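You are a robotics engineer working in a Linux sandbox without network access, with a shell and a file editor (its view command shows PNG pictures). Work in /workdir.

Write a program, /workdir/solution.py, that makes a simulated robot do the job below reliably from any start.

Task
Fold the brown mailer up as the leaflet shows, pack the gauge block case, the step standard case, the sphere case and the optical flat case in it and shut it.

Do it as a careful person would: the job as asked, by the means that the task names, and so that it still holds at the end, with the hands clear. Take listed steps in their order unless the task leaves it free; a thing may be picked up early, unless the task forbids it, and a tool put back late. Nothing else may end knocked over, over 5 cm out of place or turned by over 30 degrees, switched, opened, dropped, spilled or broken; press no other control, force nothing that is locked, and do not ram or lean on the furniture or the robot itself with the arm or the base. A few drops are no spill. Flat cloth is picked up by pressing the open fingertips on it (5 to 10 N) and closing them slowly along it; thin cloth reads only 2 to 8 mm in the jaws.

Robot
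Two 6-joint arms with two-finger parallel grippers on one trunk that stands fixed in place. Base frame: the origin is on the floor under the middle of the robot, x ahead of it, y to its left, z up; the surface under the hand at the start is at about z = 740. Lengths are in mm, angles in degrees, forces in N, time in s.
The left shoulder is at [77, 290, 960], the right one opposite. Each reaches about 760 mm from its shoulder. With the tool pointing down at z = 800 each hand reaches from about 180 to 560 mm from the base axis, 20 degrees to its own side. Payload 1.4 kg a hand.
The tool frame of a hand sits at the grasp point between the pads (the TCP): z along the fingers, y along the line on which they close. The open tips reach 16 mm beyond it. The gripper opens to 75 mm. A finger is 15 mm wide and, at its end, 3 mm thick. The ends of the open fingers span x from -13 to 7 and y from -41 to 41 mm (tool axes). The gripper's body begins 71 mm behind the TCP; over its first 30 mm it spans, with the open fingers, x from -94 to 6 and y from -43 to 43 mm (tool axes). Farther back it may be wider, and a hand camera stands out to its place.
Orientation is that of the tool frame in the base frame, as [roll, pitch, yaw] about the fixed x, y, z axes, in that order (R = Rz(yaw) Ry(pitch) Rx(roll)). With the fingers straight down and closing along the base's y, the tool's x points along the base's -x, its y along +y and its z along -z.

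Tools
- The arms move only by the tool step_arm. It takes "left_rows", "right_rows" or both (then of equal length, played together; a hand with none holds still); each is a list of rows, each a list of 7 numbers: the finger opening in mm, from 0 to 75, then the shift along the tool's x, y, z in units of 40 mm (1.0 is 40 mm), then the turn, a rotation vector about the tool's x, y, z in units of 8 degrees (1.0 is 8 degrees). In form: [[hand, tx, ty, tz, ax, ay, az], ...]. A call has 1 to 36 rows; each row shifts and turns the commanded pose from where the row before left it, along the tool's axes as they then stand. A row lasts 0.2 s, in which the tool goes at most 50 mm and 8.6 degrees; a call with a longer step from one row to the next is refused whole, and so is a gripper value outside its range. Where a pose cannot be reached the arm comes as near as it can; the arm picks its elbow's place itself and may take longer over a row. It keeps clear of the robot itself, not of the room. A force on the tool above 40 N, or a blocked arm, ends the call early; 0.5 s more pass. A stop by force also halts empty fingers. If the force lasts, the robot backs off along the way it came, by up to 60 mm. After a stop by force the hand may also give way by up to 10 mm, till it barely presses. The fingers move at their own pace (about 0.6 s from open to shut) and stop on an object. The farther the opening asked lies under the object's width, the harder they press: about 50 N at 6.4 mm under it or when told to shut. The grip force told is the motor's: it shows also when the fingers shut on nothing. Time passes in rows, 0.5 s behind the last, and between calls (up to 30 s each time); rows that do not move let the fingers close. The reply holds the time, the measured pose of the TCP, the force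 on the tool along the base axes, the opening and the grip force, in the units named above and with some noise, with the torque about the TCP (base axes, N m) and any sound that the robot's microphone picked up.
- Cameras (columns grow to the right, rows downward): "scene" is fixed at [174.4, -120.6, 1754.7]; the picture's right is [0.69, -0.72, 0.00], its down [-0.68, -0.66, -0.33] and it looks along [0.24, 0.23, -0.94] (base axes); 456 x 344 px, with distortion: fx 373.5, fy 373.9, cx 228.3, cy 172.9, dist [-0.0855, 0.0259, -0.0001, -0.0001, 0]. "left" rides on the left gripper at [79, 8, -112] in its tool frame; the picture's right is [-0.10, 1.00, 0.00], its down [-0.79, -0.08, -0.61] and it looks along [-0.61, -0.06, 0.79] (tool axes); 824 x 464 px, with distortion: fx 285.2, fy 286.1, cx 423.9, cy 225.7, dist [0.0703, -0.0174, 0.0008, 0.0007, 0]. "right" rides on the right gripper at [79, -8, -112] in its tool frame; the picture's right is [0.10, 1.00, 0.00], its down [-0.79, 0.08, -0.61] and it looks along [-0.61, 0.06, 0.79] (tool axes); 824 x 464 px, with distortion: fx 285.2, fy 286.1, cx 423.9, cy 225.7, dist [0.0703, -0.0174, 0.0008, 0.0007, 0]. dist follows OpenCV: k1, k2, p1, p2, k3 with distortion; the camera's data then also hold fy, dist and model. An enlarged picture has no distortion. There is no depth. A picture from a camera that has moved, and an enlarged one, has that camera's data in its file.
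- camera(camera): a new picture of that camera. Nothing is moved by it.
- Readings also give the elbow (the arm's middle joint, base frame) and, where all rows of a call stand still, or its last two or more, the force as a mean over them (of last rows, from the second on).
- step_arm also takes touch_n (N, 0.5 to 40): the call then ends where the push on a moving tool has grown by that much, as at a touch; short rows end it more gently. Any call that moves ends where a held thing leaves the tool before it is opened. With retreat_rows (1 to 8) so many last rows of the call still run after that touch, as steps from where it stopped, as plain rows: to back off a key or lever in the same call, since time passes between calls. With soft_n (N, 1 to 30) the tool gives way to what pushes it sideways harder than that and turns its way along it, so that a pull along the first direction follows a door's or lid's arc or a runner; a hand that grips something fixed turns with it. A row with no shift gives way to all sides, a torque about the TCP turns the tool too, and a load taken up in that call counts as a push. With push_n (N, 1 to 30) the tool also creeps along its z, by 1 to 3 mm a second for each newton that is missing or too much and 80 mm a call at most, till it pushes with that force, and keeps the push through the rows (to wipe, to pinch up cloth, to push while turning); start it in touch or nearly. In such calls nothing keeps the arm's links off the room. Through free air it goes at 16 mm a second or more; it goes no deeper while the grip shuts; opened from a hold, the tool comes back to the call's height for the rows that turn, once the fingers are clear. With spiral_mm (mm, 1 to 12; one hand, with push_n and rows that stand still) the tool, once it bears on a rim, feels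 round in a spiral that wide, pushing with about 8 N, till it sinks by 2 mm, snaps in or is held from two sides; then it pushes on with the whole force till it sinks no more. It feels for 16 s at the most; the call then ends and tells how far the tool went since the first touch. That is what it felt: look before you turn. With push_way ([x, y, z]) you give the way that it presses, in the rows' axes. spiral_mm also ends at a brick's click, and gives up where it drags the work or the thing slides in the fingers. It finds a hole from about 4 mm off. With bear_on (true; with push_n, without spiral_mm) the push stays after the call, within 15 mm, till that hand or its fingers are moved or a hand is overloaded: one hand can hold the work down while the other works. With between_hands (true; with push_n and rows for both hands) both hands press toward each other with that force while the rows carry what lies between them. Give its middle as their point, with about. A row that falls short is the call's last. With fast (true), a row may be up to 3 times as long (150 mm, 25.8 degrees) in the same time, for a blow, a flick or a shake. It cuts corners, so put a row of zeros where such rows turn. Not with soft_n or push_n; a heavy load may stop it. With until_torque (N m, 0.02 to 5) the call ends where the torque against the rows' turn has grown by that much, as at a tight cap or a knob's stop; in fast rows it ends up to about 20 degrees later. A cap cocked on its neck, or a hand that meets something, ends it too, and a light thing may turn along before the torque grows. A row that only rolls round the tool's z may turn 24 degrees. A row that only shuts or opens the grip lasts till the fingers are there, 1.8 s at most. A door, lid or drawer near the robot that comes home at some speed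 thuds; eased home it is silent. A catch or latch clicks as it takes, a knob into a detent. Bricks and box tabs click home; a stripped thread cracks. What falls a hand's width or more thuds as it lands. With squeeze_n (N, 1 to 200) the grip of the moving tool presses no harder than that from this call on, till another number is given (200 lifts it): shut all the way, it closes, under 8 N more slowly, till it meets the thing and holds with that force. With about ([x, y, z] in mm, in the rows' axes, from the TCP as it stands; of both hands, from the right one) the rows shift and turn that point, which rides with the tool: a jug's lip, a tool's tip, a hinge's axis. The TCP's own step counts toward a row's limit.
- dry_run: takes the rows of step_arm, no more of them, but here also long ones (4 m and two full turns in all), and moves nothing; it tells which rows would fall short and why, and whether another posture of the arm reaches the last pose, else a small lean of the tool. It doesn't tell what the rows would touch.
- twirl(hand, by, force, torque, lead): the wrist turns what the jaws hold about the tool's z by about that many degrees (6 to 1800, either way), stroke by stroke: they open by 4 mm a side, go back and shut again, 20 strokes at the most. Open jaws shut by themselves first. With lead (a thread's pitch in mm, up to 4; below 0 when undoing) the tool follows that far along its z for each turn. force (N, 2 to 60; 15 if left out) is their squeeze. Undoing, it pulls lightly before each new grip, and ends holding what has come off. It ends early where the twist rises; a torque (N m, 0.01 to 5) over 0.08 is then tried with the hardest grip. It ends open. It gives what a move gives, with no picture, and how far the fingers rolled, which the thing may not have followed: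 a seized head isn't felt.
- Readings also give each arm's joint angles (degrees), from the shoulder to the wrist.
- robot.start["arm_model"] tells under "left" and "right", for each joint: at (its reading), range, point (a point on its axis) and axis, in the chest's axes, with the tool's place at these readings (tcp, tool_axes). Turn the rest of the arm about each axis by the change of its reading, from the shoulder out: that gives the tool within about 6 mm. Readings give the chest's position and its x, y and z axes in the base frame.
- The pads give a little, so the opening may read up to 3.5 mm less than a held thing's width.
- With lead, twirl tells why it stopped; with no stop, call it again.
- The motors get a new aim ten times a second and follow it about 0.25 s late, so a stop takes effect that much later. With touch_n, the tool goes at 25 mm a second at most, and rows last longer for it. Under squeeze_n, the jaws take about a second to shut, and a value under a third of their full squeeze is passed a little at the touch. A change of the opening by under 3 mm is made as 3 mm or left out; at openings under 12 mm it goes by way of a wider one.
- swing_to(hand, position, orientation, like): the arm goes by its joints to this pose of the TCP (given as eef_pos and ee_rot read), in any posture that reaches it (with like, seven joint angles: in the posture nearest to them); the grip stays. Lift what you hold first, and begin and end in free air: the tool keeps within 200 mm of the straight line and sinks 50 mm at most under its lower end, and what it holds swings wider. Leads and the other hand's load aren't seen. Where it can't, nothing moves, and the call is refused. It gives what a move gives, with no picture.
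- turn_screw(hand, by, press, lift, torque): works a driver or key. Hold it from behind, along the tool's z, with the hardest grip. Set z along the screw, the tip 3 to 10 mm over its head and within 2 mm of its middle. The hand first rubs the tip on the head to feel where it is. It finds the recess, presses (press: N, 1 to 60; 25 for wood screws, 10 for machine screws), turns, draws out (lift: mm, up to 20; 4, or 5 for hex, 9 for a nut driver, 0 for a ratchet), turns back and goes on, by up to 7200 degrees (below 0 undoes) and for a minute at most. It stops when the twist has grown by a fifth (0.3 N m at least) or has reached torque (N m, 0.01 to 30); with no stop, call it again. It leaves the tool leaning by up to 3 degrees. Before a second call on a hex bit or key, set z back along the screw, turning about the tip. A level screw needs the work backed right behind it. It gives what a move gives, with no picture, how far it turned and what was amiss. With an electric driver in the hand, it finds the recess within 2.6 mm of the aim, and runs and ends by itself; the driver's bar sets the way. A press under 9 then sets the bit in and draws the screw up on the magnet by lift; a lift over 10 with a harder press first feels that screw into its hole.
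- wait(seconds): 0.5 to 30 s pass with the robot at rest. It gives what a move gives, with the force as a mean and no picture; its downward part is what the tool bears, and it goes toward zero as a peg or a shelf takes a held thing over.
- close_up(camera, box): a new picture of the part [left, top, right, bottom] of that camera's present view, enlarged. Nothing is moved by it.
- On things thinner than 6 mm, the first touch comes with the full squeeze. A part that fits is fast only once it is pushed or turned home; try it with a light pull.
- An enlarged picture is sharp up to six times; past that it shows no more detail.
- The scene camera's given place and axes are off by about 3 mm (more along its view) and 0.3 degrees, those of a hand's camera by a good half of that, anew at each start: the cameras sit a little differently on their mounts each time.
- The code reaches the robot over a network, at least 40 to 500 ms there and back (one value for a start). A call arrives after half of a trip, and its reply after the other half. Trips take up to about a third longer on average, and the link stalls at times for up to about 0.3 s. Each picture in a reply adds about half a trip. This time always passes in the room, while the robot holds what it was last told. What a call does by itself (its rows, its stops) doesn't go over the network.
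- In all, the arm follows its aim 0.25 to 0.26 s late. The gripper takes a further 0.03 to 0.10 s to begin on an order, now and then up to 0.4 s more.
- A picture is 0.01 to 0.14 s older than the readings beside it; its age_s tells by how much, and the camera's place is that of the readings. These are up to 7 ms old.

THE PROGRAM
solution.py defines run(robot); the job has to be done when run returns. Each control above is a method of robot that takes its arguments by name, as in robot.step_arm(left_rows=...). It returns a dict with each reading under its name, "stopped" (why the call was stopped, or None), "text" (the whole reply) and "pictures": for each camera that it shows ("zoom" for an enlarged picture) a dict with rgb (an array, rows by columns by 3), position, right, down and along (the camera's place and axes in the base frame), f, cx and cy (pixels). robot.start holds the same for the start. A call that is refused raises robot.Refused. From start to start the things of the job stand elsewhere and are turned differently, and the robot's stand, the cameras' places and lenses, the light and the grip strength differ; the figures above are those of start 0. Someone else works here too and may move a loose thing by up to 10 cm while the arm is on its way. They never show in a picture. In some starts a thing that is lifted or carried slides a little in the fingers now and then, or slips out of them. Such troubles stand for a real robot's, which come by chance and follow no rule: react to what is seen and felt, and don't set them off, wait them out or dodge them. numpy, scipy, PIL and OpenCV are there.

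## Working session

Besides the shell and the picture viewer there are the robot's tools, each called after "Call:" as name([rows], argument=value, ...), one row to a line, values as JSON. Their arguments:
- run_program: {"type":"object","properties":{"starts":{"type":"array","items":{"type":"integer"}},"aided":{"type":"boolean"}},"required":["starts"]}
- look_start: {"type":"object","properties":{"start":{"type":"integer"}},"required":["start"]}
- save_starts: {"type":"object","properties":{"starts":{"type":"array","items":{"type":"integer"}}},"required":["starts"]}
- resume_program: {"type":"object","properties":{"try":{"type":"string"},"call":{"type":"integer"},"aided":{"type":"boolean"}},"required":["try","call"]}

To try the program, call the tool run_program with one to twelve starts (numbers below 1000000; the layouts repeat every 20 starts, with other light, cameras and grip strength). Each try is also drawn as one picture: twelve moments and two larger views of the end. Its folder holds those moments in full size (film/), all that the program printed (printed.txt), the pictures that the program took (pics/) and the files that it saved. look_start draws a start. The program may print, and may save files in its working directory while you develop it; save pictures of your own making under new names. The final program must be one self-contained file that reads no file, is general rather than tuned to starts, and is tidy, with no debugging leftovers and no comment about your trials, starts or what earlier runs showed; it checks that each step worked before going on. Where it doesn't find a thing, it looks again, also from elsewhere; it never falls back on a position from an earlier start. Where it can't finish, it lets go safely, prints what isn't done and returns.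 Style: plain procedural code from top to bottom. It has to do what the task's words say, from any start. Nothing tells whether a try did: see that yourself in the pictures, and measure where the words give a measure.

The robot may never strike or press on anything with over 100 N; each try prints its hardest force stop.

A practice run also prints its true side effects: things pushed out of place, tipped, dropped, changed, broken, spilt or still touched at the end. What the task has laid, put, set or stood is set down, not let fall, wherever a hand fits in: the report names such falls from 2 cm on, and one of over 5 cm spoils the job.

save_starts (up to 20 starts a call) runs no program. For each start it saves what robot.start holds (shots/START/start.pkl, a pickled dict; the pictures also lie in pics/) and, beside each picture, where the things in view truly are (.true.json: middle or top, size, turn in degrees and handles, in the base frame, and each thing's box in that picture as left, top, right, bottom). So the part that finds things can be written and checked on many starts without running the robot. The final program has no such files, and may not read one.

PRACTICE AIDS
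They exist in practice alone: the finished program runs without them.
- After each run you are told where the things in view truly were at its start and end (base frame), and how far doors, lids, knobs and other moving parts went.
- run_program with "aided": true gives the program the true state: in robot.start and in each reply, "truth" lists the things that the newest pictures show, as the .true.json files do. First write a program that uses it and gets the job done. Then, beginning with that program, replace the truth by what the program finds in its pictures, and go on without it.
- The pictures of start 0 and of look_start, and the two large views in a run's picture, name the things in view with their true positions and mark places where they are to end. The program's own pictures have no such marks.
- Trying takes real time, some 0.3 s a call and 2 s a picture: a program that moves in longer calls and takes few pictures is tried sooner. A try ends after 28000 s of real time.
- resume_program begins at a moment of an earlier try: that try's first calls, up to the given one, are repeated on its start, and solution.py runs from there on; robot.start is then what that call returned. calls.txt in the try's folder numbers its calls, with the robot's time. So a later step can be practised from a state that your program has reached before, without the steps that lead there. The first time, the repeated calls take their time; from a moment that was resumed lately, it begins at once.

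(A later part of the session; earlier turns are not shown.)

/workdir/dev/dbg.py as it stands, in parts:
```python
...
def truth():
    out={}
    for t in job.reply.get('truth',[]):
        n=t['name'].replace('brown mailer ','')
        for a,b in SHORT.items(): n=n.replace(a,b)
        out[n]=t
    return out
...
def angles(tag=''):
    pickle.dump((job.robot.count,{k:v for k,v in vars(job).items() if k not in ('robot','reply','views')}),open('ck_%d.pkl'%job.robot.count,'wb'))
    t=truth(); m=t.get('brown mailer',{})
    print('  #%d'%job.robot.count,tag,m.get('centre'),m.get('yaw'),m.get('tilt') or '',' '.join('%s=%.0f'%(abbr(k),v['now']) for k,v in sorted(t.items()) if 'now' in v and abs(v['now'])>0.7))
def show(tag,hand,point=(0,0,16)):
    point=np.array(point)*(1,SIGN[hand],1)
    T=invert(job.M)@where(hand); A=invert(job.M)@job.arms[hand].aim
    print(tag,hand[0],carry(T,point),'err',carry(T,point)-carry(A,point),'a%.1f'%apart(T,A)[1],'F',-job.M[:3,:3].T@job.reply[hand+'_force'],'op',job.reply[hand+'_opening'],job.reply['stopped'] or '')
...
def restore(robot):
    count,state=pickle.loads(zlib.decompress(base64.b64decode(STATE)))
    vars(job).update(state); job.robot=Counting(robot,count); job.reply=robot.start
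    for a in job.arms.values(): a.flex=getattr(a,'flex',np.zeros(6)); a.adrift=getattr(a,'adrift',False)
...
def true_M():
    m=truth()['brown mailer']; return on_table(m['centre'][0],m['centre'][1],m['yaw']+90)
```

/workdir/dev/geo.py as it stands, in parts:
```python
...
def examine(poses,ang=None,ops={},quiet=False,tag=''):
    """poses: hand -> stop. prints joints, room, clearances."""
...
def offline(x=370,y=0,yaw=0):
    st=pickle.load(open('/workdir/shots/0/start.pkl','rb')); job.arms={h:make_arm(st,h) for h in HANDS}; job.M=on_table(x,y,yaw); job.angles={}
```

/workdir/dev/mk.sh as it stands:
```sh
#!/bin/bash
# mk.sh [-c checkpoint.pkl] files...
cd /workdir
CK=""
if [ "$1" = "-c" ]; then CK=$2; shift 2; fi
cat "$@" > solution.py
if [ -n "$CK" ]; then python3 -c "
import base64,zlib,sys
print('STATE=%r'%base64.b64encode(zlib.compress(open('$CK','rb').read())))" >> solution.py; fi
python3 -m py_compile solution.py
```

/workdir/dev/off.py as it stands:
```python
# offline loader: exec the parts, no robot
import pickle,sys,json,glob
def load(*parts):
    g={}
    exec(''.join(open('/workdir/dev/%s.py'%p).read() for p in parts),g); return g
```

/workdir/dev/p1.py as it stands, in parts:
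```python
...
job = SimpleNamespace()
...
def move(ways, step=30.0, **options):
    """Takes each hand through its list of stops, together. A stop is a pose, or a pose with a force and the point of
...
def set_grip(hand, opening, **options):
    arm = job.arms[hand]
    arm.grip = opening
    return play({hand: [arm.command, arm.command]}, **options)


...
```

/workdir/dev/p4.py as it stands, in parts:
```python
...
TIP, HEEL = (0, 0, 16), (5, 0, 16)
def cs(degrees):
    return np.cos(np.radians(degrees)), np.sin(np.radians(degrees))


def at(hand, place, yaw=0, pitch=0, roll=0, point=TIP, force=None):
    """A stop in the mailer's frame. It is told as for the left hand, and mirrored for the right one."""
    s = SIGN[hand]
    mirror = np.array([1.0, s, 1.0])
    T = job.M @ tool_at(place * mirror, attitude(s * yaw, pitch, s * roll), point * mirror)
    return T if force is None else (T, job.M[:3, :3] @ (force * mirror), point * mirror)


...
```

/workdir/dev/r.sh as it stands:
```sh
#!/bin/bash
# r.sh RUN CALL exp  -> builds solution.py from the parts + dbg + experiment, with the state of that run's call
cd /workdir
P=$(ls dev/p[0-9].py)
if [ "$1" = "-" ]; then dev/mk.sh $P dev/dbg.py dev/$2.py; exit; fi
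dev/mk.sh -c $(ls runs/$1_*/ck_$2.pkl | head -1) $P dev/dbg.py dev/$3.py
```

Call:
resume_program(try="040_start0", call=245, aided=true)

```text
start 0: the program ran to its end; ended at 552 s after 10 calls; force stops 0; side effects: cal box is still touched; cal box right side is still touched; cal box right inner is still touched; picture: runs/044_start0/film.png
truly, at the start (base frame, mm): brown mailer middle [403.0, 18.0, 741.0], turned -92.0 degrees; gauge block case middle [297.0, 298.0, 750.0], turned -86.0 degrees; brown mailer inside top [407.0, 18.0, 743.0], turned -92.0 degrees; step standard case middle [411.0, 315.0, 749.0], turned 153.0 degrees; sphere case middle [566.0, -237.0, 752.0], turned 96.0 degrees; optical flat case middle [372.0, -298.0, 749.0], turned -82.0 degrees; brown mailer right front ear middle [317.0, -87.0, 741.0], turned to -0.0 degrees (shut 90.0, open 0.0); brown mailer right wall top middle [397.0, -132.0, 741.0], turned to 0.0 degrees (shut 90.0, open 0.0); brown mailer right inner wall middle [395.0, -163.0, 741.0], turned to 0.0 degrees (shut 90.0, open 0.0); brown mailer right outer wall middle [398.0, -99.0, 741.0], turned to -0.0 degrees (shut 90.0, open 0.0); brown mailer left front ear middle [326.0, 130.0, 741.0], turned to -0.0 degrees (shut 90.0, open 0.0); brown mailer front wall middle [321.0, 22.0, 741.0], turned to 0.0 degrees (shut 90.0, open 0.0); brown mailer left outer wall middle [408.0, 136.0, 741.0], turned to -0.0 degrees (shut 90.0, open 0.0); brown mailer left wall top middle [410.0, 168.0, 741.0], turned to 0.0 degrees (shut 90.0, open 0.0); brown mailer left inner wall middle [411.0, 200.0, 741.0], turned to 0.0 degrees (shut 90.0, open 0.0); brown mailer right back ear middle [480.0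, -94.0, 741.0], turned to 0.0 degrees (shut 90.0, open 0.0)
truly, at the end (base frame, mm): brown mailer middle [397.0, 0.0, 741.0], turned -88.0 degrees; gauge block case middle [297.0, 298.0, 750.0], turned -86.0 degrees; step standard case middle [411.0, 315.0, 749.0], turned 153.0 degrees; sphere case middle [566.0, -237.0, 752.0], turned 96.0 degrees; optical flat case middle [372.0, -298.0, 749.0], turned -82.0 degrees; brown mailer right wall top middle [398.0, -45.0, 784.0], turned to 25.1 degrees (shut 90.0, open 0.0); brown mailer right inner wall middle [397.0, -13.0, 787.0], turned to 18.1 degrees (shut 90.0, open 0.0); brown mailer right outer wall middle [399.0, -68.0, 762.0], turned to 134.1 degrees (shut 90.0, open 0.0); brown mailer left front ear middle [322.0, 82.0, 773.0], turned to 90.0 degrees (shut 90.0, open 0.0); brown mailer front wall middle [316.0, -3.0, 751.0], turned to 19.4 degrees (shut 90.0, open 0.0); brown mailer left outer wall middle [393.0, 117.0, 742.0], turned to 0.1 degrees (shut 90.0, open 0.0); brown mailer right front ear middle [324.0, -69.0, 764.0], turned to 142.4 degrees (shut 90.0, open 0.0); brown mailer right back ear middle [475.0, -64.0, 764.0], turned to 141.7 degrees (shut 90.0, open 0.0); brown mailer left back ear middle [466.0, 88.0, 773.0], turned to 87.7 degrees (shut 90.0, open 0.0); brown mailer back wall middle [478.0, 3.0, 751.0], turned to 18.4 degrees (shut 90.0, open 0.0); brown mailer left wall top middle [391.0, 150.0, 742.0], turned to -0.1 degrees (shut 90.0, open 0.0)
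truly, parts that move: brown mailer right front ear turns from 90 (shut) to 0 (open) degrees: -0 at the start, -0 to 158 on the way, 142.4 at the end; brown mailer right wall top turns from 90 (shut) to 0 (open) degrees: 0 at the start, 0 to 49.2 on the way, 25.1 at the end; brown mailer right inner wall turns from 90 (shut) to 0 (open) degrees: 0 at the start, 0 to 38 on the way, 18.1 at the end; brown mailer right outer wall turns from 90 (shut) to 0 (open) degrees: -0 at the start, -0 to 134.8 on the way, 134.1 at the end; brown mailer left front ear turns from 90 (shut) to 0 (open) degrees: -0 at the start, -0 to 90 on the way, 90 at the end; brown mailer front wall turns from 90 (shut) to 0 (open) degrees: 0 at the start, 0 to 82.1 on the way, 19.4 at the end; brown mailer left outer wall turns from 90 (shut) to 0 (open) degrees: -0 at the start, -0 to 0.1 on the way, 0.1 at the end; brown mailer left wall top turns from 90 (shut) to 0 (open) degrees: 0 at the start, -0.1 to 0 on the way, -0.1 at the end
up r [  -8.9 -130.6   43. ] err [-0.9  0.2  1.8] a0.6 F [ 0.8  1.5 -3.6] op 55.0 
  #246  [396.0, 0.0, 741.0] -88.0  back=81 front=82 Lbaear=88 Lfrear=90 Rbaear=85 Rfrear=88 Rinn=38 Rout=54 Rtop=49
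(116, 39) r [  -9.  -116.2   50.1] err [-1.  -0.2 11.1] a1.3 F [ 3.5  7.1 -9.5] op 44.0 
  #247 22.0 [396.0, 0.0, 741.0] -88.0  back=81 front=82 Lbaear=88 Lfrear=90 Rbaear=85 Rfrear=88 Rinn=35 Rout=59 Rtop=48
(100, 45) r [ -8.2 -90.4  58.5] err [-0.2  9.6 13.5] a3.5 F [ 1.   2.7 -5.4] op 31.7 
  #248 23.5 [396.0, 0.0, 741.0] -88.0  back=80 front=82 Lbaear=88 Lfrear=90 Rbaear=89 Rfrear=89 Rinn=22 Rout=88 Rtop=29
(89, 48) r [ -8.4 -84.9  58.8] err [-0.4  4.1 10.8] a2.8 F [ 0.9  4.3 -8.5] op 21.3 
  #249 23.8 [396.0, 0.0, 741.0] -88.0  back=80 front=82 Lbaear=88 Lfrear=90 Rbaear=103 Rfrear=107 Rinn=21 Rout=92 Rtop=28
(89, 41) r [ -7.5 -83.7  59. ] err [ 0.5  5.3 18. ] a3.2 F [  4.    5.7 -19.1] op 20.7 
  #250 21.9 [396.0, 0.0, 741.0] -88.0  back=80 front=81 Lbaear=88 Lfrear=90 Rbaear=114 Rfrear=122 Rinn=20 Rout=94 Rtop=28
(89, 35) r [ -7.4 -74.6  57.9] err [ 0.6 14.4 22.9] a5.5 F [  3.5   2.9 -16.6] op 22.7 
  #251 23.5 [396.0, 0.0, 741.0] -88.0  back=70 front=71 Lbaear=88 Lfrear=90 Rbaear=147 Rfrear=148 Rinn=19 Rout=103 Rtop=26
(89, 28) r [ -7.7 -61.8  52.3] err [ 0.3 27.2 24.3] a7.4 F [  4.2   0.4 -14.8] op 23.1 
  #252 23.7 [397.0, 0.0, 741.0] -88.0  back=51 front=51 Lbaear=88 Lfrear=90 Rbaear=157 Rfrear=158 Rinn=18 Rout=118 Rtop=24
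(89, 16) r [ -7.1 -54.2  46.1] err [ 0.9 34.8 30.1] a7.6 F [  6.1   0.3 -19.5] op 25.7 
  #253 21.1 [397.0, 0.0, 741.0] -88.0  back=34 front=34 Lbaear=88 Lfrear=90 Rbaear=150 Rfrear=151 Rinn=20 Rout=128 Rtop=31
pinch r [ -1.2 -44.2  43.1] err [ 6.8 40.8 31.1] a9.2 F [  6.5  -3.1 -13.1] op 0.0 
  #254  [397.0, 0.0, 741.0] -88.0  back=20 front=22 Lbaear=88 Lfrear=90 Rbaear=144 Rfrear=144 Rinn=18 Rout=135 Rtop=39
  #255 open [397.0, 0.0, 741.0] -88.0  back=18 front=20 Lbaear=88 Lfrear=90 Rbaear=142 Rfrear=142 Rinn=18 Rout=134 Rtop=25
```

```bash
cd /workdir
cat > dev/e23.py <<'EOF'
def run(robot):
    restore(robot); hand='right'
    job.M=true_M()
    def stop(v,w,roll,inward,down): return at(hand,(-8,v,w),0,15,roll,(3,job.arms[hand].grip/2,16),(0,-inward,-down))
    def go(*stops,step=8):
        move({hand:[stop(*s) for s in stops]},step=step); show(str(stops[-1][:2]),hand,(3,job.arms[hand].grip/2,16)); angles()
    go((151,40,-10,2.5,2),(151,14,-10,5,5))
    go((141,12,-10,11,6)); job.robot.wait(seconds=3)
    go((153,12,-10,0,0),(151,1,-10,1,2),(149,1,-10,6,1))
    go((149,1,-10,6,-1.5),(146,14,-15,5,-1),(138.5,27.5,-25,3.5,0))
    go((126,35,-35,2.6,0),(113,41,-42,2.3,0),(98,45,-45,2,0))
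    for op in (52,30):
        job.arms[hand].grip=op; go((98,45,-45,2,0))
    job.arms[hand].grip=27
    go((89.7,46,-42,2,0))
    go((89.7,38,-35,2,4))
    go((89.7,28,-20,2.5,7))
    go((89.7,16,0,3,6))
    job.arms[hand].grip=0
    move({hand:[at(hand,(-8,85,14),0,15,0,(3,0,16),(0,0,0))]*8},step=8,squeeze_n=8); show('pinch',hand,(3,0,16)); angles()
    set_grip(hand,25); angles('open')
EOF
dev/r.sh 040 240 e23
```

```text
(no output)
```

Call:
resume_program(try="040_start0", call=240, aided=true)

```text
start 0: the program ran to its end; ended at 556 s after 14 calls; force stops 1, the hardest at 40 N; side effects: cal box is still touched; cal box right inner is still touched; picture: runs/045_start0/film.png
truly, at the start (base frame, mm): brown mailer middle [403.0, 18.0, 741.0], turned -92.0 degrees; gauge block case middle [297.0, 298.0, 750.0], turned -86.0 degrees; brown mailer inside top [407.0, 18.0, 743.0], turned -92.0 degrees; step standard case middle [411.0, 315.0, 749.0], turned 153.0 degrees; sphere case middle [566.0, -237.0, 752.0], turned 96.0 degrees; optical flat case middle [372.0, -298.0, 749.0], turned -82.0 degrees; brown mailer right front ear middle [317.0, -87.0, 741.0], turned to -0.0 degrees (shut 90.0, open 0.0); brown mailer right wall top middle [397.0, -132.0, 741.0], turned to 0.0 degrees (shut 90.0, open 0.0); brown mailer right inner wall middle [395.0, -163.0, 741.0], turned to 0.0 degrees (shut 90.0, open 0.0); brown mailer right outer wall middle [398.0, -99.0, 741.0], turned to -0.0 degrees (shut 90.0, open 0.0); brown mailer left front ear middle [326.0, 130.0, 741.0], turned to -0.0 degrees (shut 90.0, open 0.0); brown mailer front wall middle [321.0, 22.0, 741.0], turned to 0.0 degrees (shut 90.0, open 0.0);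 brown mailer left outer wall middle [408.0, 136.0, 741.0], turned to -0.0 degrees (shut 90.0, open 0.0); brown mailer left wall top middle [410.0, 168.0, 741.0], turned to 0.0 degrees (shut 90.0, open 0.0); brown mailer left inner wall middle [411.0, 200.0, 741.0], turned to 0.0 degrees (shut 90.0, open 0.0); brown mailer right back ear middle [480.0, -94.0, 741.0], turned to 0.0 degrees (shut 90.0, open 0.0)
truly, at the end (base frame, mm): brown mailer middle [400.0, 55.0, 741.0], turned -88.0 degrees; gauge block case middle [297.0, 298.0, 750.0], turned -86.0 degrees; brown mailer inside top [404.0, 55.0, 743.0], turned -88.0 degrees; step standard case middle [411.0, 315.0, 749.0], turned 153.0 degrees; sphere case middle [566.0, -237.0, 752.0], turned 96.0 degrees; optical flat case middle [372.0, -298.0, 749.0], turned -82.0 degrees; brown mailer right inner wall middle [404.0, -94.0, 778.0], turned to 23.4 degrees (shut 90.0, open 0.0); brown mailer right wall top middle [404.0, -93.0, 746.0], turned to 66.5 degrees (shut 90.0, open 0.0); brown mailer front wall middle [342.0, 53.0, 770.0], turned to 81.9 degrees (shut 90.0, open 0.0); brown mailer right outer wall middle [403.0, -63.0, 742.0], turned to 1.2 degrees (shut 90.0, open 0.0); brown mailer right front ear middle [368.0, -32.0, 772.0], turned to 87.3 degrees (shut 90.0, open 0.0); brown mailer right back ear middle [441.0, -31.0, 774.0], turned to 84.2 degrees (shut 90.0, open 0.0); brown mailer back wall middle [461.0, 56.0, 770.0], turned to 75.6 degrees (shut 90.0, open 0.0); brown mailer left front ear middle [363.0, 139.0, 772.0], turned to 89.4 degrees (shut 90.0, open 0.0); brown mailer left back ear middle [435.0, 142.0, 774.0], turned to 87.1 degrees (shut 90.0, open 0.0); brown mailer right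 lid wing middle [484.0, -41.0, 849.0], turned to 0.5 degrees (shut 90.0, open 0.0)
truly, parts that move: brown mailer right front ear turns from 90 (shut) to 0 (open) degrees: -0 at the start, -0 to 87.8 on the way, 87.3 at the end; brown mailer right wall top turns from 90 (shut) to 0 (open) degrees: 0 at the start, -0.1 to 99.9 on the way, 66.5 at the end; brown mailer right inner wall turns from 90 (shut) to 0 (open) degrees: 0 at the start, 0 to 40.3 on the way, 23.4 at the end; brown mailer right outer wall turns from 90 (shut) to 0 (open) degrees: -0 at the start, -0.1 to 21 on the way, 1.2 at the end; brown mailer left front ear turns from 90 (shut) to 0 (open) degrees: -0 at the start, -0 to 90.1 on the way, 89.4 at the end; brown mailer front wall turns from 90 (shut) to 0 (open) degrees: 0 at the start, 0 to 92.5 on the way, 81.9 at the end; brown mailer left outer wall turns from 90 (shut) to 0 (open) degrees: -0 at the start, -0 to 0.3 on the way, 0.1 at the end; brown mailer left wall top turns from 90 (shut) to 0 (open) degrees: 0 at the start, -0.1 to 0 on the way, -0.1 at the end
); the commanded pose is now the measured one
(141, 12) r [ -10.3 -197.8    5.8] err [0. 0. 0.] a0.0 F [ 2.1  1.2 -0.7] op 74.6 stopped in row 3 (left hand): the force on the tool passed its limit at 40 N (the readings are from after the stop); the commanded pose is now the measured one
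  #242  [397.0, 14.0, 742.0] -90.0  back=76 front=82 Lbaear=87 Lfrear=90 Rbaear=84 Rfrear=88 Rinn=12 Rtop=9
(149, 1) r [  -2.1 -147.3    2.4] err [5.9 1.7 1.4] a2.5 F [ 1.2  7.9 -1.6] op 75.0 
  #244  [400.0, 49.0, 742.0] -89.0  back=76 front=82 Lbaear=87 Lfrear=90 Rbaear=84 Rfrear=87 Rinn=15 Rtop=8
(138.5, 27.5) r [  -1.7 -116.7   33.1] err [ 6.3 21.8  5.6] a6.0 F [-0.8  0.   1.2] op 74.8 
  #245  [400.0, 53.0, 741.0] -89.0  back=76 front=82 Lbaear=87 Lfrear=90 Rbaear=84 Rfrear=87 Rinn=26 Rout=8 Rtop=21
(98, 45) r [ -4.3 -93.5  48.2] err [3.7 4.5 3.2] a2.8 F [ 1.9  3.2 -1.6] op 74.8 
  #246  [400.0, 53.0, 741.0] -89.0  back=76 front=82 Lbaear=87 Lfrear=90 Rbaear=84 Rfrear=87 Rinn=39 Rout=14 Rtop=38
(98, 45) r [ -2.9 -90.9  49.3] err [5.1 7.1 4.3] a3.1 F [ 1.2  2.2 -2. ] op 51.9 
  #247  [400.0, 53.0, 741.0] -89.0  back=76 front=82 Lbaear=87 Lfrear=89 Rbaear=84 Rfrear=87 Rinn=36 Rout=19 Rtop=40
(98, 45) r [ -2.5 -91.2  49.1] err [5.5 6.8 4.1] a3.3 F [-0.   1.5 -1.9] op 29.9 
  #248  [400.0, 54.0, 741.0] -89.0  back=76 front=82 Lbaear=87 Lfrear=89 Rbaear=84 Rfrear=87 Rinn=33 Rout=21 Rtop=37
(89.7, 46) r [ -2.  -88.1  48.4] err [6.  1.6 2.4] a2.8 F [-0.   4.6 -0.4] op 27.5 
  #249  [400.0, 55.0, 741.0] -89.0  back=76 front=82 Lbaear=87 Lfrear=89 Rbaear=84 Rfrear=87 Rinn=34 Rout=19 Rtop=41
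(89.7, 38) r [ -2.  -88.1  37.3] err [ 6.   1.6 -0.7] a2.2 F [-0.2  2.5 -2. ] op 27.1 
  #250  [400.0, 55.0, 741.0] -89.0  back=76 front=82 Lbaear=87 Lfrear=89 Rbaear=84 Rfrear=87 Rinn=40 Rout=8 Rtop=54
(89.7, 28) r [ -2.  -81.4  28.7] err [6.  8.3 0.7] a3.0 F [ 0.8  1.4 -5.2] op 27.3 
  #251  [400.0, 55.0, 741.0] -89.0  back=76 front=82 Lbaear=87 Lfrear=89 Rbaear=84 Rfrear=87 Rinn=40 Rtop=75
(89.7, 16) r [ -2.6 -72.8  24. ] err [ 5.4 16.9  8. ] a4.5 F [ 2.7  2.5 -8.2] op 27.5 
  #252  [400.0, 55.0, 741.0] -89.0  back=76 front=82 Lbaear=87 Lfrear=89 Rbaear=84 Rfrear=87 Rinn=35 Rtop=100
pinch r [  0.3 -64.7  26.8] err [ 8.3 20.3 12.8] a5.1 F [ 0.9 -1.8 -5.3] op 25.1 
  #253  [400.0, 54.0, 741.0] -88.0  back=76 front=82 Lbaear=87 Lfrear=89 Rbaear=84 Rfrear=87 Rinn=34 Rtop=97
  #254 open [400.0, 55.0, 741.0] -88.0  back=76 front=82 Lbaear=87 Lfrear=89 Rbaear=84 Rfrear=87 Rinn=23 Rout=1 Rtop=67
```

```bash
cd /workdir; head -8 runs/045_start0/printed.txt; ls runs/045_start0/film; cat runs/045_start0/calls.txt | tail -16
```

```text
(151, 14) r [  -6.  -199.1   10.3] err [  2.  -48.1  -3.7] a10.1 F [-1.9 12.2 -2.8] op 75.0 
  #241  [396.0, 2.0, 741.0] -89.0  back=76 front=82 Lbaear=88 Lfrear=90 Rbaear=85 Rfrear=88 Rinn=6 Rtop=4
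STOPPED 242 stopped in row 3 (left hand): the force on the tool passed its limit at 40 N (the readings are from after the stop); the commanded pose is now the measured one
(141, 12) r [ -10.3 -197.8    5.8] err [0. 0. 0.] a0.0 F [ 2.1  1.2 -0.7] op 74.6 stopped in row 3 (left hand): the force on the tool passed its limit at 40 N (the readings are from after the stop); the commanded pose is now the measured one
  #242  [397.0, 14.0, 742.0] -90.0  back=76 front=82 Lbaear=87 Lfrear=90 Rbaear=84 Rfrear=88 Rinn=12 Rtop=9
(149, 1) r [  -2.1 -147.3    2.4] err [5.9 1.7 1.4] a2.5 F [ 1.2  7.9 -1.6] op 75.0 
  #244  [400.0, 49.0, 742.0] -89.0  back=76 front=82 Lbaear=87 Lfrear=90 Rbaear=84 Rfrear=87 Rinn=15 Rtop=8
(138.5, 27.5) r [  -1.7 -116.7   33.1] err [ 6.3 21.8  5.6] a6.0 F [-0.8  0.   1.2] op 74.8 
00_485s.png
01_485s.png
02_512s.png
03_512s.png
04_512s.png
05_512s.png
06_540s.png
07_540s.png
08_540s.png
09_540s.png
10_556s.png
11_556s.png
239 527.6 s wait
240 527.9 s camera
241 530.4 s step_arm
242 531.8 s step_arm
243 535.5 s wait
244 538.4 s step_arm
245 540.4 s step_arm
246 542.8 s step_arm
247 544.0 s step_arm
248 545.2 s step_arm
249 546.4 s step_arm
250 547.6 s step_arm
251 549.2 s step_arm
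252 551.5 s step_arm
253 554.3 s step_arm
254 555.9 s step_arm
```

```bash
cd /workdir
cat > dev/e23.py <<'EOF'
def run(robot):
    restore(robot); hand='right'
    job.M=true_M()
    def stop(v,w,roll,inward,down): return at(hand,(-12,v,w),0,22,roll,(3,job.arms[hand].grip/2,16),(0,-inward,-down))
    def go(*stops,step=8):
        move({hand:[stop(*s) for s in stops]},step=step); show(str(stops[-1][:2]),hand,(3,job.arms[hand].grip/2,16)); angles()
    go((185,75,-10,0,0),(218,60,-20,0,0),(215,12,-25,0,0),step=20)
    go((190,14,-25,1.5,0),(168,30,-25,2,0),(149,34,-25,3,0),step=12)
    go((150,28,-10,3,2),(150,14,-10,5,5))
    go((141,12,-10,11,6)); job.robot.wait(seconds=3)
    go((153,12,-10,0,0),(151,1,-10,1,2),(149,1,-10,6,1))
    go((149,1,-10,6,-1.5),(146,14,-15,5,-1),(138.5,27.5,-25,3.5,0))
    go((126,35,-35,2.6,0),(113,41,-42,2.3,0),(98,45,-45,2,0))
    if truth()['right outer']['now']<60: return
    for op in (52,30):
        job.arms[hand].grip=op; go((98,45,-45,2,0))
    job.arms[hand].grip=27
    go((89.7,46,-42,2,0))
    go((89.7,38,-35,2,4))
    go((89.7,28,-20,2.5,7))
    go((89.7,16,0,3,6))
    job.arms[hand].grip=0
    move({hand:[at(hand,(-12,85,14),0,22,0,(3,0,16),(0,0,0))]*8},step=8,squeeze_n=8); show('pinch',hand,(3,0,16)); angles()
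    set_grip(hand,25); angles('open')
EOF
dev/r.sh 040 240 e23
```

```text
(no output)
```

Call:
resume_program(try="040_start0", call=240, aided=true)

```text
start 0: the program ran to its end; ended at 561 s after 16 calls; force stops 0; side effects: cal box is still touched; cal box right front ear is still touched; cal box right roll is still touched; cal box right inner is still touched; picture: runs/046_start0/film.png
truly, at the start (base frame, mm): brown mailer middle [403.0, 18.0, 741.0], turned -92.0 degrees; gauge block case middle [297.0, 298.0, 750.0], turned -86.0 degrees; brown mailer inside top [407.0, 18.0, 743.0], turned -92.0 degrees; step standard case middle [411.0, 315.0, 749.0], turned 153.0 degrees; sphere case middle [566.0, -237.0, 752.0], turned 96.0 degrees; optical flat case middle [372.0, -298.0, 749.0], turned -82.0 degrees; brown mailer right front ear middle [317.0, -87.0, 741.0], turned to -0.0 degrees (shut 90.0, open 0.0); brown mailer right wall top middle [397.0, -132.0, 741.0], turned to 0.0 degrees (shut 90.0, open 0.0); brown mailer right inner wall middle [395.0, -163.0, 741.0], turned to 0.0 degrees (shut 90.0, open 0.0); brown mailer right outer wall middle [398.0, -99.0, 741.0], turned to -0.0 degrees (shut 90.0, open 0.0); brown mailer left front ear middle [326.0, 130.0, 741.0], turned to -0.0 degrees (shut 90.0, open 0.0); brown mailer front wall middle [321.0, 22.0, 741.0], turned to 0.0 degrees (shut 90.0, open 0.0); brown mailer left outer wall middle [408.0, 136.0, 741.0], turned to -0.0 degrees (shut 90.0, open 0.0); brown mailer left wall top middle [410.0, 168.0, 741.0], turned to 0.0 degrees (shut 90.0, open 0.0); brown mailer left inner wall middle [411.0, 200.0, 741.0], turned to 0.0 degrees (shut 90.0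, open 0.0); brown mailer right back ear middle [480.0, -94.0, 741.0], turned to 0.0 degrees (shut 90.0, open 0.0)
truly, at the end (base frame, mm): brown mailer middle [397.0, 1.0, 741.0], turned -88.0 degrees; gauge block case middle [297.0, 298.0, 750.0], turned -86.0 degrees; brown mailer inside top [401.0, 2.0, 743.0], turned -88.0 degrees; step standard case middle [411.0, 315.0, 749.0], turned 153.0 degrees; sphere case middle [566.0, -237.0, 752.0], turned 96.0 degrees; optical flat case middle [372.0, -298.0, 749.0], turned -82.0 degrees; brown mailer right wall top middle [403.0, -124.0, 791.0], turned to 9.0 degrees (shut 90.0, open 0.0); brown mailer right outer wall middle [402.0, -105.0, 765.0], turned to 52.8 degrees (shut 90.0, open 0.0); brown mailer right front ear middle [360.0, -92.0, 775.0], turned to 72.9 degrees (shut 90.0, open 0.0); brown mailer right inner wall middle [402.0, -107.0, 816.0], turned to 67.0 degrees (shut 90.0, open 0.0); brown mailer left front ear middle [353.0, 84.0, 775.0], turned to 90.0 degrees (shut 90.0, open 0.0); brown mailer right back ear middle [437.0, -84.0, 773.0], turned to 84.6 degrees (shut 90.0, open 0.0); brown mailer front wall middle [334.0, -1.0, 769.0], turned to 70.8 degrees (shut 90.0, open 0.0); brown mailer left back ear middle [429.0, 89.0, 773.0], turned to 87.7 degrees (shut 90.0, open 0.0); brown mailer left outer wall middle [393.0, 119.0, 742.0], turned to 0.1 degrees (shut 90.0, open 0.0); brown mailer back wall middle [456.0, 4.0, 770.0], turned to 80.0 degrees (shut 90.0, open 0.0)
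truly, parts that move: brown mailer right front ear turns from 90 (shut) to 0 (open) degrees: -0 at the start, -0 to 89.7 on the way, 72.9 at the end; brown mailer right wall top turns from 90 (shut) to 0 (open) degrees: 0 at the start, -25.6 to 65.4 on the way, 9 at the end; brown mailer right inner wall turns from 90 (shut) to 0 (open) degrees: 0 at the start, 0 to 119.3 on the way, 67 at the end; brown mailer right outer wall turns from 90 (shut) to 0 (open) degrees: -0 at the start, -0.1 to 75.6 on the way, 52.8 at the end; brown mailer left front ear turns from 90 (shut) to 0 (open) degrees: -0 at the start, -0 to 90 on the way, 90 at the end; brown mailer front wall turns from 90 (shut) to 0 (open) degrees: 0 at the start, 0 to 83.3 on the way, 70.8 at the end; brown mailer left outer wall turns from 90 (shut) to 0 (open) degrees: -0 at the start, -0 to 0.1 on the way, 0.1 at the end; brown mailer left wall top turns from 90 (shut) to 0 (open) degrees: 0 at the start, 0 to 0 on the way, 0 at the end
.0 
  #243  [396.0, 0.0, 741.0] -88.0  back=81 front=82 Lbaear=88 Lfrear=90 Rbaear=85 Rfrear=88 Rinn=29 Rtop=50
(141, 12) r [ -14.5 -147.2    8.6] err [-2.5 -6.2 -3.4] a1.1 F [ 1.2 12.9 -5.9] op 75.0 
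  #244  [396.0, 0.0, 741.0] -88.0  back=81 front=82 Lbaear=88 Lfrear=90 Rbaear=85 Rfrear=88 Rinn=19 Rtop=65
(149, 1) r [ -12.4 -146.8   -0.1] err [-0.4  2.2 -1.1] a1.1 F [ 3.   7.1 -3. ] op 75.0 
  #246  [396.0, 0.0, 741.0] -88.0  back=81 front=82 Lbaear=88 Lfrear=90 Rbaear=85 Rfrear=85 Rinn=21 Rout=2 Rtop=56
(138.5, 27.5) r [ -12.5 -137.1   26.6] err [-0.5  1.4 -0.9] a0.6 F [ 1.6  2.7 -0.5] op 74.8 
  #247  [396.0, 0.0, 741.0] -88.0  back=81 front=82 Lbaear=88 Lfrear=90 Rbaear=85 Rfrear=85 Rinn=16 Rout=28 Rtop=38
(98, 45) r [-11.7 -98.8  45.7] err [ 0.3 -0.8  0.7] a0.4 F [-0.6  2.2 -1.8] op 74.8 
  #248  [396.0, 0.0, 741.0] -88.0  back=80 front=82 Lbaear=88 Lfrear=90 Rbaear=86 Rfrear=86 Rinn=15 Rout=76 Rtop=34
(98, 45) r [ -11.6 -108.7   43.1] err [  0.4 -10.7  -1.9] a2.2 F [ 2.2  7.6 -4.8] op 59.0 
  #249  [396.0, 0.0, 741.0] -88.0  back=80 front=82 Lbaear=88 Lfrear=90 Rbaear=85 Rfrear=87 Rinn=104 Rout=58 Rtop=-26
(98, 45) r [ -11.  -104.4   48.4] err [ 1.  -6.4  3.4] a0.7 F [ 3.9  6.8 -6.8] op 58.7 
  #250  [397.0, 0.0, 741.0] -88.0  back=80 front=82 Lbaear=88 Lfrear=90 Rbaear=85 Rfrear=87 Rinn=103 Rout=53 Rtop=-23
(89.7, 46) r [-10.4 -99.6  50.9] err [ 1.6 -9.9  4.9] a0.5 F [ 6.5 11.5 -9.6] op 58.7 
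  #251  [397.0, 1.0, 741.0] -88.0  back=80 front=82 Lbaear=88 Lfrear=90 Rbaear=85 Rfrear=87 Rinn=103 Rout=57 Rtop=-23
(89.7, 38) r [  -9.4 -111.7   35.6] err [  2.6 -22.   -2.4] a4.5 F [ 3.6 10.  -7.6] op 58.5 
  #252  [397.0, 1.0, 741.0] -88.0  back=80 front=82 Lbaear=88 Lfrear=90 Rbaear=85 Rfrear=87 Rinn=114 Rout=39 Rtop=-5
(89.7, 28) r [  -9.2 -115.7   27.2] err [  2.8 -26.   -0.8] a3.6 F [  2.2  12.3 -16.1] op 58.1 
  #253  [397.0, 1.0, 741.0] -88.0  back=80 front=83 Lbaear=88 Lfrear=90 Rbaear=92 Rfrear=90 Rinn=119 Rout=35 Rtop=5
(89.7, 16) r [  -9.9 -119.7   27.8] err [  2.1 -30.   11.8] a6.9 F [ -0.2   6.9 -15. ] op 31.7 
  #254  [397.0, 1.0, 741.0] -88.0  back=80 front=71 Lbaear=88 Lfrear=90 Rbaear=85 Rfrear=74 Rinn=68 Rout=55 Rtop=8
pinch r [  -9.2 -107.7   24.5] err [  2.8 -22.7  10.5] a5.0 F [  0.6   4.8 -10.2] op 31.7 
  #255  [397.0, 1.0, 741.0] -88.0  back=80 front=71 Lbaear=88 Lfrear=90 Rbaear=85 Rfrear=73 Rinn=67 Rout=53 Rtop=9
  #256 open [397.0, 1.0, 741.0] -88.0  back=80 front=71 Lbaear=88 Lfrear=90 Rbaear=85 Rfrear=73 Rinn=67 Rout=53 Rtop=9
```

```bash
cd /workdir
cat > /tmp/g1.py <<'EOF'
import sys; sys.path.insert(0,'/workdir/dev')
from off import *; globals().update(load('p1','p2','p4','dbg','geo'))
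offline(390,0,0)
ang={'front':82,'back':81,'left front ear':88,'left back ear':88,'right front ear':88,'right back ear':88,'right outer':78,'right top':60,'right inner':20}
for roll in (-45,-55,-60,-65):
  for op in (75,30):
    examine({'right':at('right',(-12,98,45),0,22,roll,(3,op/2,16)),'left':at('left',(-12,35,3),0,22,-15,HEEL,(0,0,-20))},ang,{'right':op},tag=str((roll,op)))
EOF
python3 /tmp/g1.py
cat > dev/e23.py <<'EOF'
def run(robot):
    restore(robot); hand='right'
    job.M=true_M()
    def stop(v,w,roll,inward,down): return at(hand,(-12,v,w),0,22,roll,(3,job.arms[hand].grip/2,16),(0,-inward,-down))
    def go(*stops,step=8,**o):
        move({hand:[stop(*s) for s in stops]},step=step,**o); show(str(stops[-1][:2]),hand,(3,job.arms[hand].grip/2,16)); angles()
    go((150,30,-10,3,1),(150,19,-10,4,2))
    go((135,16,-10,8,3)); job.robot.wait(seconds=3)
    go((153,14,-10,0,0),(151,1,-10,1,2),(149,1,-10,6,1))
    go((149,1,-10,6,-1.5),(146,14,-15,5,-1),(138.5,27.5,-25,3.5,0),(126,35,-35,2.6,0),(113,41,-45,2.3,0),(100,45,-58,2,0))
    if truth()['right outer']['now']<60: return
    for op in (52,32):
        job.arms[hand].grip=op; go((100,45,-58,2,0))
    job.arms[hand].grip=27
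    go((89.7,46,-42,2,0))
    go((89.7,38,-35,2,4))
    go((89.7,28,-20,2.5,7))
    go((89.7,16,0,3,6))
    job.arms[hand].grip=0
    move({hand:[at(hand,(-12,85,14),0,22,0,(3,0,16),(0,0,0))]*8},step=8,squeeze_n=8); show('pinch',hand,(3,0,16)); angles()
    set_grip(hand,25); angles('open')
EOF
dev/r.sh 046 242 e23; head -4 runs/046_start0/printed.txt
```

```text
(-45, 75) r q[18, 21, 136, -17, 59, 39] room 39 off 7/1 tab 56 x 231 {} | l q[36, 34, 117, 3, 91, 39] room 54 off 95/18 tab 13 x 197 {'floor': 11, 'left front ear': 5} | hands 52 cmd 79
(-45, 30) r q[15, 24, 137, -20, 57, 36] room 38 off 6/1 tab 53 x 231 {} | l q[36, 34, 117, 3, 91, 39] room 54 off 95/18 tab 13 x 197 {'floor': 11, 'left front ear': 5} | hands 87 cmd 123
(-55, 75) r q[13, 25, 140, -30, 49, 43] room 35 off 6/1 tab 52 x 231 {} | l q[36, 34, 117, 3, 91, 39] room 54 off 95/18 tab 13 x 197 {'floor': 11, 'left front ear': 5} | hands 64 cmd 86
(-55, 30) r q[11, 29, 140, -33, 47, 41] room 35 off 6/0 tab 50 x 231 {} | l q[36, 34, 117, 3, 91, 39] room 54 off 95/18 tab 13 x 197 {'floor': 11, 'left front ear': 5} | hands 90 cmd 125
(-60, 75) r q[11, 28, 141, -38, 44, 46] room 34 off 6/0 tab 50 x 231 {} | l q[36, 34, 117, 3, 91, 39] room 54 off 95/18 tab 13 x 197 {'floor': 11, 'left front ear': 5} | hands 70 cmd 91
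(-60, 30) r q[9, 32, 141, -41, 42, 44] room 34 off 6/0 tab 48 x 231 {} | l q[36, 34, 117, 3, 91, 39] room 54 off 95/18 tab 13 x 197 {'floor': 11, 'left front ear': 5} | hands 92 cmd 126
(-65, 75) r q[9, 32, 142, -46, 39, 50] room 33 off 6/0 tab 47 x 231 {} | l q[36, 34, 117, 3, 91, 39] room 54 off 95/18 tab 13 x 197 {'floor': 11, 'left front ear': 5} | hands 77 cmd 96
(-65, 30) r q[8, 37, 142, -50, 38, 48] room 33 off 6/0 tab 45 x 231 {} | l q[36, 34, 117, 3, 91, 39] room 54 off 95/18 tab 13 x 197 {'floor': 11, 'left front ear': 5} | hands 94 cmd 128
(215, 12) r [  -8.5 -214.7   12.1] err [3.5 0.3 0.1] a0.3 F [ 0.3 -0.3 -2. ] op 74.6 
  #241  [396.0, 0.0, 741.0] -88.0  back=81 front=82 Lbaear=88 Lfrear=90 Rbaear=85 Rfrear=88 Rinn=13 Rtop=16
(149, 34) r [ -10.8 -152.1   34.5] err [ 1.2 -3.1  0.5] a0.4 F [1.2 4.3 0. ] op 74.8 
  #242  [396.0, 0.0, 741.0] -88.0  back=81 front=82 Lbaear=88 Lfrear=90 Rbaear=85 Rfrear=88 Rinn=30 Rout=7 Rtop=43
```

Call:
resume_program(try="046_start0", call=242, aided=true)

```text
start 0: the program ran to its end; ended at 560 s after 13 calls; force stops 0; side effects: cal box is still touched; cal box right inner is still touched; picture: runs/047_start0/film.png
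truly, at the start (base frame, mm): brown mailer middle [403.0, 18.0, 741.0], turned -92.0 degrees; gauge block case middle [297.0, 298.0, 750.0], turned -86.0 degrees; brown mailer inside top [407.0, 18.0, 743.0], turned -92.0 degrees; step standard case middle [411.0, 315.0, 749.0], turned 153.0 degrees; sphere case middle [566.0, -237.0, 752.0], turned 96.0 degrees; optical flat case middle [372.0, -298.0, 749.0], turned -82.0 degrees; brown mailer right front ear middle [317.0, -87.0, 741.0], turned to -0.0 degrees (shut 90.0, open 0.0); brown mailer right wall top middle [397.0, -132.0, 741.0], turned to 0.0 degrees (shut 90.0, open 0.0); brown mailer right inner wall middle [395.0, -163.0, 741.0], turned to 0.0 degrees (shut 90.0, open 0.0); brown mailer right outer wall middle [398.0, -99.0, 741.0], turned to -0.0 degrees (shut 90.0, open 0.0); brown mailer left front ear middle [326.0, 130.0, 741.0], turned to -0.0 degrees (shut 90.0, open 0.0); brown mailer front wall middle [321.0, 22.0, 741.0], turned to 0.0 degrees (shut 90.0, open 0.0); brown mailer left outer wall middle [408.0, 136.0, 741.0], turned to -0.0 degrees (shut 90.0, open 0.0); brown mailer left wall top middle [410.0, 168.0, 741.0], turned to 0.0 degrees (shut 90.0, open 0.0); brown mailer left inner wall middle [411.0, 200.0, 741.0], turned to 0.0 degrees (shut 90.0, open 0.0); brown mailer right back ear middle [480.0, -94.0, 741.0], turned to 0.0 degrees (shut 90.0, open 0.0)
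truly, at the end (base frame, mm): brown mailer middle [401.0, 5.0, 741.0], turned -85.0 degrees; gauge block case middle [297.0, 298.0, 750.0], turned -86.0 degrees; brown mailer inside top [405.0, 5.0, 743.0], turned -85.0 degrees; step standard case middle [411.0, 315.0, 749.0], turned 153.0 degrees; sphere case middle [566.0, -237.0, 752.0], turned 96.0 degrees; optical flat case middle [372.0, -298.0, 749.0], turned -82.0 degrees; brown mailer right inner wall middle [407.0, -68.0, 799.0], turned to 20.2 degrees (shut 90.0, open 0.0); brown mailer left front ear middle [361.0, 87.0, 771.0], turned to 90.0 degrees (shut 90.0, open 0.0); brown mailer right front ear middle [367.0, -66.0, 770.0], turned to 136.6 degrees (shut 90.0, open 0.0); brown mailer right wall top middle [410.0, -100.0, 797.0], turned to 89.5 degrees (shut 90.0, open 0.0); brown mailer front wall middle [345.0, 0.0, 770.0], turned to 85.8 degrees (shut 90.0, open 0.0); brown mailer right outer wall middle [410.0, -93.0, 769.0], turned to 69.5 degrees (shut 90.0, open 0.0); brown mailer left back ear middle [426.0, 93.0, 771.0], turned to 87.6 degrees (shut 90.0, open 0.0); brown mailer right back ear middle [448.0, -58.0, 770.0], turned to 138.8 degrees (shut 90.0, open 0.0); brown mailer back wall middle [457.0, 10.0, 771.0], turned to 84.8 degrees (shut 90.0, open 0.0); brown mailer left outer wall middle [391.0, 122.0, 742.0], turned to 0.1 degrees (shut 90.0, open 0.0)
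truly, parts that move: brown mailer right front ear turns from 90 (shut) to 0 (open) degrees: -0 at the start, -0 to 149.3 on the way, 136.6 at the end; brown mailer right wall top turns from 90 (shut) to 0 (open) degrees: 0 at the start, 0 to 139.5 on the way, 89.5 at the end; brown mailer right inner wall turns from 90 (shut) to 0 (open) degrees: 0 at the start, 0 to 31.3 on the way, 20.2 at the end; brown mailer right outer wall turns from 90 (shut) to 0 (open) degrees: -0 at the start, -0.1 to 75.8 on the way, 69.5 at the end; brown mailer left front ear turns from 90 (shut) to 0 (open) degrees: -0 at the start, -0 to 90 on the way, 90 at the end; brown mailer front wall turns from 90 (shut) to 0 (open) degrees: 0 at the start, 0 to 87.3 on the way, 85.8 at the end; brown mailer left outer wall turns from 90 (shut) to 0 (open) degrees: -0 at the start, -0 to 0.1 on the way, 0.1 at the end; brown mailer left wall top turns from 90 (shut) to 0 (open) degrees: 0 at the start, 0 to 0 on the way, 0 at the end
(150, 19) r [ -10.8 -150.9   18.5] err [ 1.2 -0.9 -0.5] a0.4 F [-0.3  3.4 -3.1] op 75.0 
  #243  [396.0, 0.0, 741.0] -88.0  back=81 front=82 Lbaear=88 Lfrear=90 Rbaear=85 Rfrear=88 Rinn=29 Rtop=51
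(135, 16) r [ -11.4 -117.3   14.7] err [ 0.6 17.7 -1.3] a3.1 F [ 2.6  4.1 -2.1] op 74.8 
  #244  [396.0, 0.0, 741.0] -88.0  back=81 front=82 Lbaear=88 Lfrear=90 Rbaear=94 Rfrear=94 Rinn=23 Rtop=138
(149, 1) r [ -14.5 -144.7   -0.2] err [-2.5  4.3 -1.2] a1.4 F [ 2.6  5.8 -2.8] op 75.0 
  #246  [396.0, 0.0, 741.0] -88.0  back=80 front=82 Lbaear=88 Lfrear=90 Rbaear=85 Rfrear=88 Rinn=15 Rtop=81
(100, 45) r [  -5.3 -105.2   54. ] err [ 6.7 -5.2  9. ] a1.7 F [ 1.1  3.6 -5.1] op 74.4 
  #247  [401.0, 5.0, 741.0] -85.0  back=79 front=82 Lbaear=88 Lfrear=90 Rbaear=85 Rfrear=88 Rinn=15 Rout=67 Rtop=81
(100, 45) r [ -5.7 -93.4  60.9] err [ 6.3  6.6 15.9] a4.1 F [ 1.2  1.  -4.1] op 52.1 
  #248  [401.0, 5.0, 741.0] -85.0  back=79 front=82 Lbaear=88 Lfrear=90 Rbaear=86 Rfrear=88 Rinn=15 Rout=76 Rtop=83
(100, 45) r [ -8.5 -92.8  60.4] err [ 3.5  7.2 15.4] a3.9 F [ 1.3  0.2 -3.9] op 31.9 
  #249  [401.0, 5.0, 741.0] -85.0  back=79 front=82 Lbaear=88 Lfrear=90 Rbaear=82 Rfrear=88 Rinn=17 Rout=51 Rtop=93
(89.7, 46) r [ -9.7 -80.2  61.4] err [ 2.3  9.5 15.4] a3.9 F [ 2.2  2.8 -3.8] op 26.6 
  #250  [401.0, 5.0, 741.0] -85.0  back=79 front=82 Lbaear=88 Lfrear=90 Rbaear=105 Rfrear=98 Rinn=16 Rout=58 Rtop=94
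(89.7, 38) r [ -9.9 -72.   60.7] err [ 2.1 17.7 22.7] a6.7 F [  1.6   3.3 -10.8] op 26.4 
  #251  [401.0, 5.0, 741.0] -85.0  back=82 front=84 Lbaear=88 Lfrear=90 Rbaear=126 Rfrear=123 Rinn=15 Rout=66 Rtop=94
(89.7, 28) r [-10.1 -67.8  59.3] err [ 1.9 21.9 31.3] a7.1 F [  6.2   6.3 -24. ] op 26.4 
  #252  [401.0, 5.0, 741.0] -85.0  back=85 front=86 Lbaear=88 Lfrear=90 Rbaear=146 Rfrear=145 Rinn=16 Rout=70 Rtop=93
(89.7, 16) r [-11.  -68.5  55.3] err [ 1.  21.2 39.3] a4.6 F [  9.8   5.1 -28.9] op 27.1 
  #253  [401.0, 5.0, 741.0] -85.0  back=86 front=87 Lbaear=88 Lfrear=90 Rbaear=149 Rfrear=149 Rinn=16 Rout=71 Rtop=93
pinch r [ -8.7 -66.5  57.5] err [ 3.3 18.5 43.5] a4.4 F [  9.    0.7 -25.2] op 0.0 
  #254  [401.0, 5.0, 741.0] -85.0  back=86 front=87 Lbaear=88 Lfrear=90 Rbaear=150 Rfrear=149 Rinn=20 Rout=72 Rtop=89
  #255 open [401.0, 5.0, 741.0] -85.0  back=85 front=86 Lbaear=88 Lfrear=90 Rbaear=139 Rfrear=137 Rinn=20 Rout=70 Rtop=90
```

```bash
cd /workdir
cat > dev/e23.py <<'EOF'
def run(robot):
    restore(robot); hand='right'
    job.M=true_M()
    def stop(v,w,roll,inward,down): return at(hand,(-12,v,w),0,22,roll,(3,job.arms[hand].grip/2,16),(0,-inward,-down))
    def arc(a,r,roll,radial,along):
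        c,s=cs(a); return (88.2+r*c,1.5+r*s,roll,radial*c+along*s,radial*s-along*c)
    def go(*stops,step=8,**o):
        move({hand:[stop(*s) for s in stops]},step=step,**o); show(str(np.round(stops[-1][:2])),hand,(3,job.arms[hand].grip/2,16)); angles()
    go((153,14,-10,0,0),(152,1,-10,1,2),(149,1,-10,5,1))
    go(*[arc(a,60,roll,5,1.8) for a,roll in ((0,-10),(8,-12),(16,-16),(25,-22),(35,-30),(50,-42),(65,-50),(78,-55))],step=12)
    job.robot.wait(seconds=3)
    go(arc(55,62,-55,0,0),arc(35,72,-55,0,0),(150,20,-55,0,0),(128,20,-55,0,0),step=15)
    go(*[arc(a,45,-55,0,2.2) for a in (45,60,78)],step=12)
    if truth()['right outer']['now']<60: return
    for op in (55,38):
        job.arms[hand].grip=op; go(arc(76,45,-50,0,2))
    go((89.7,46,-45,2,0))
    job.arms[hand].grip=28
    go((89.7,46,-42,2,0))
    go((89.7,38,-35,2,3))
    go((89.7,28,-20,2.5,6))
    go((89.7,16,0,3,5))
    job.arms[hand].grip=0
    move({hand:[at(hand,(-12,85,14),0,22,0,(3,0,16),(0,0,0))]*8},step=8,squeeze_n=8); show('pinch',hand,(3,0,16)); angles()
    set_grip(hand,25); angles('open')
EOF
dev/r.sh 047 244 e23
```

```text
(no output)
```

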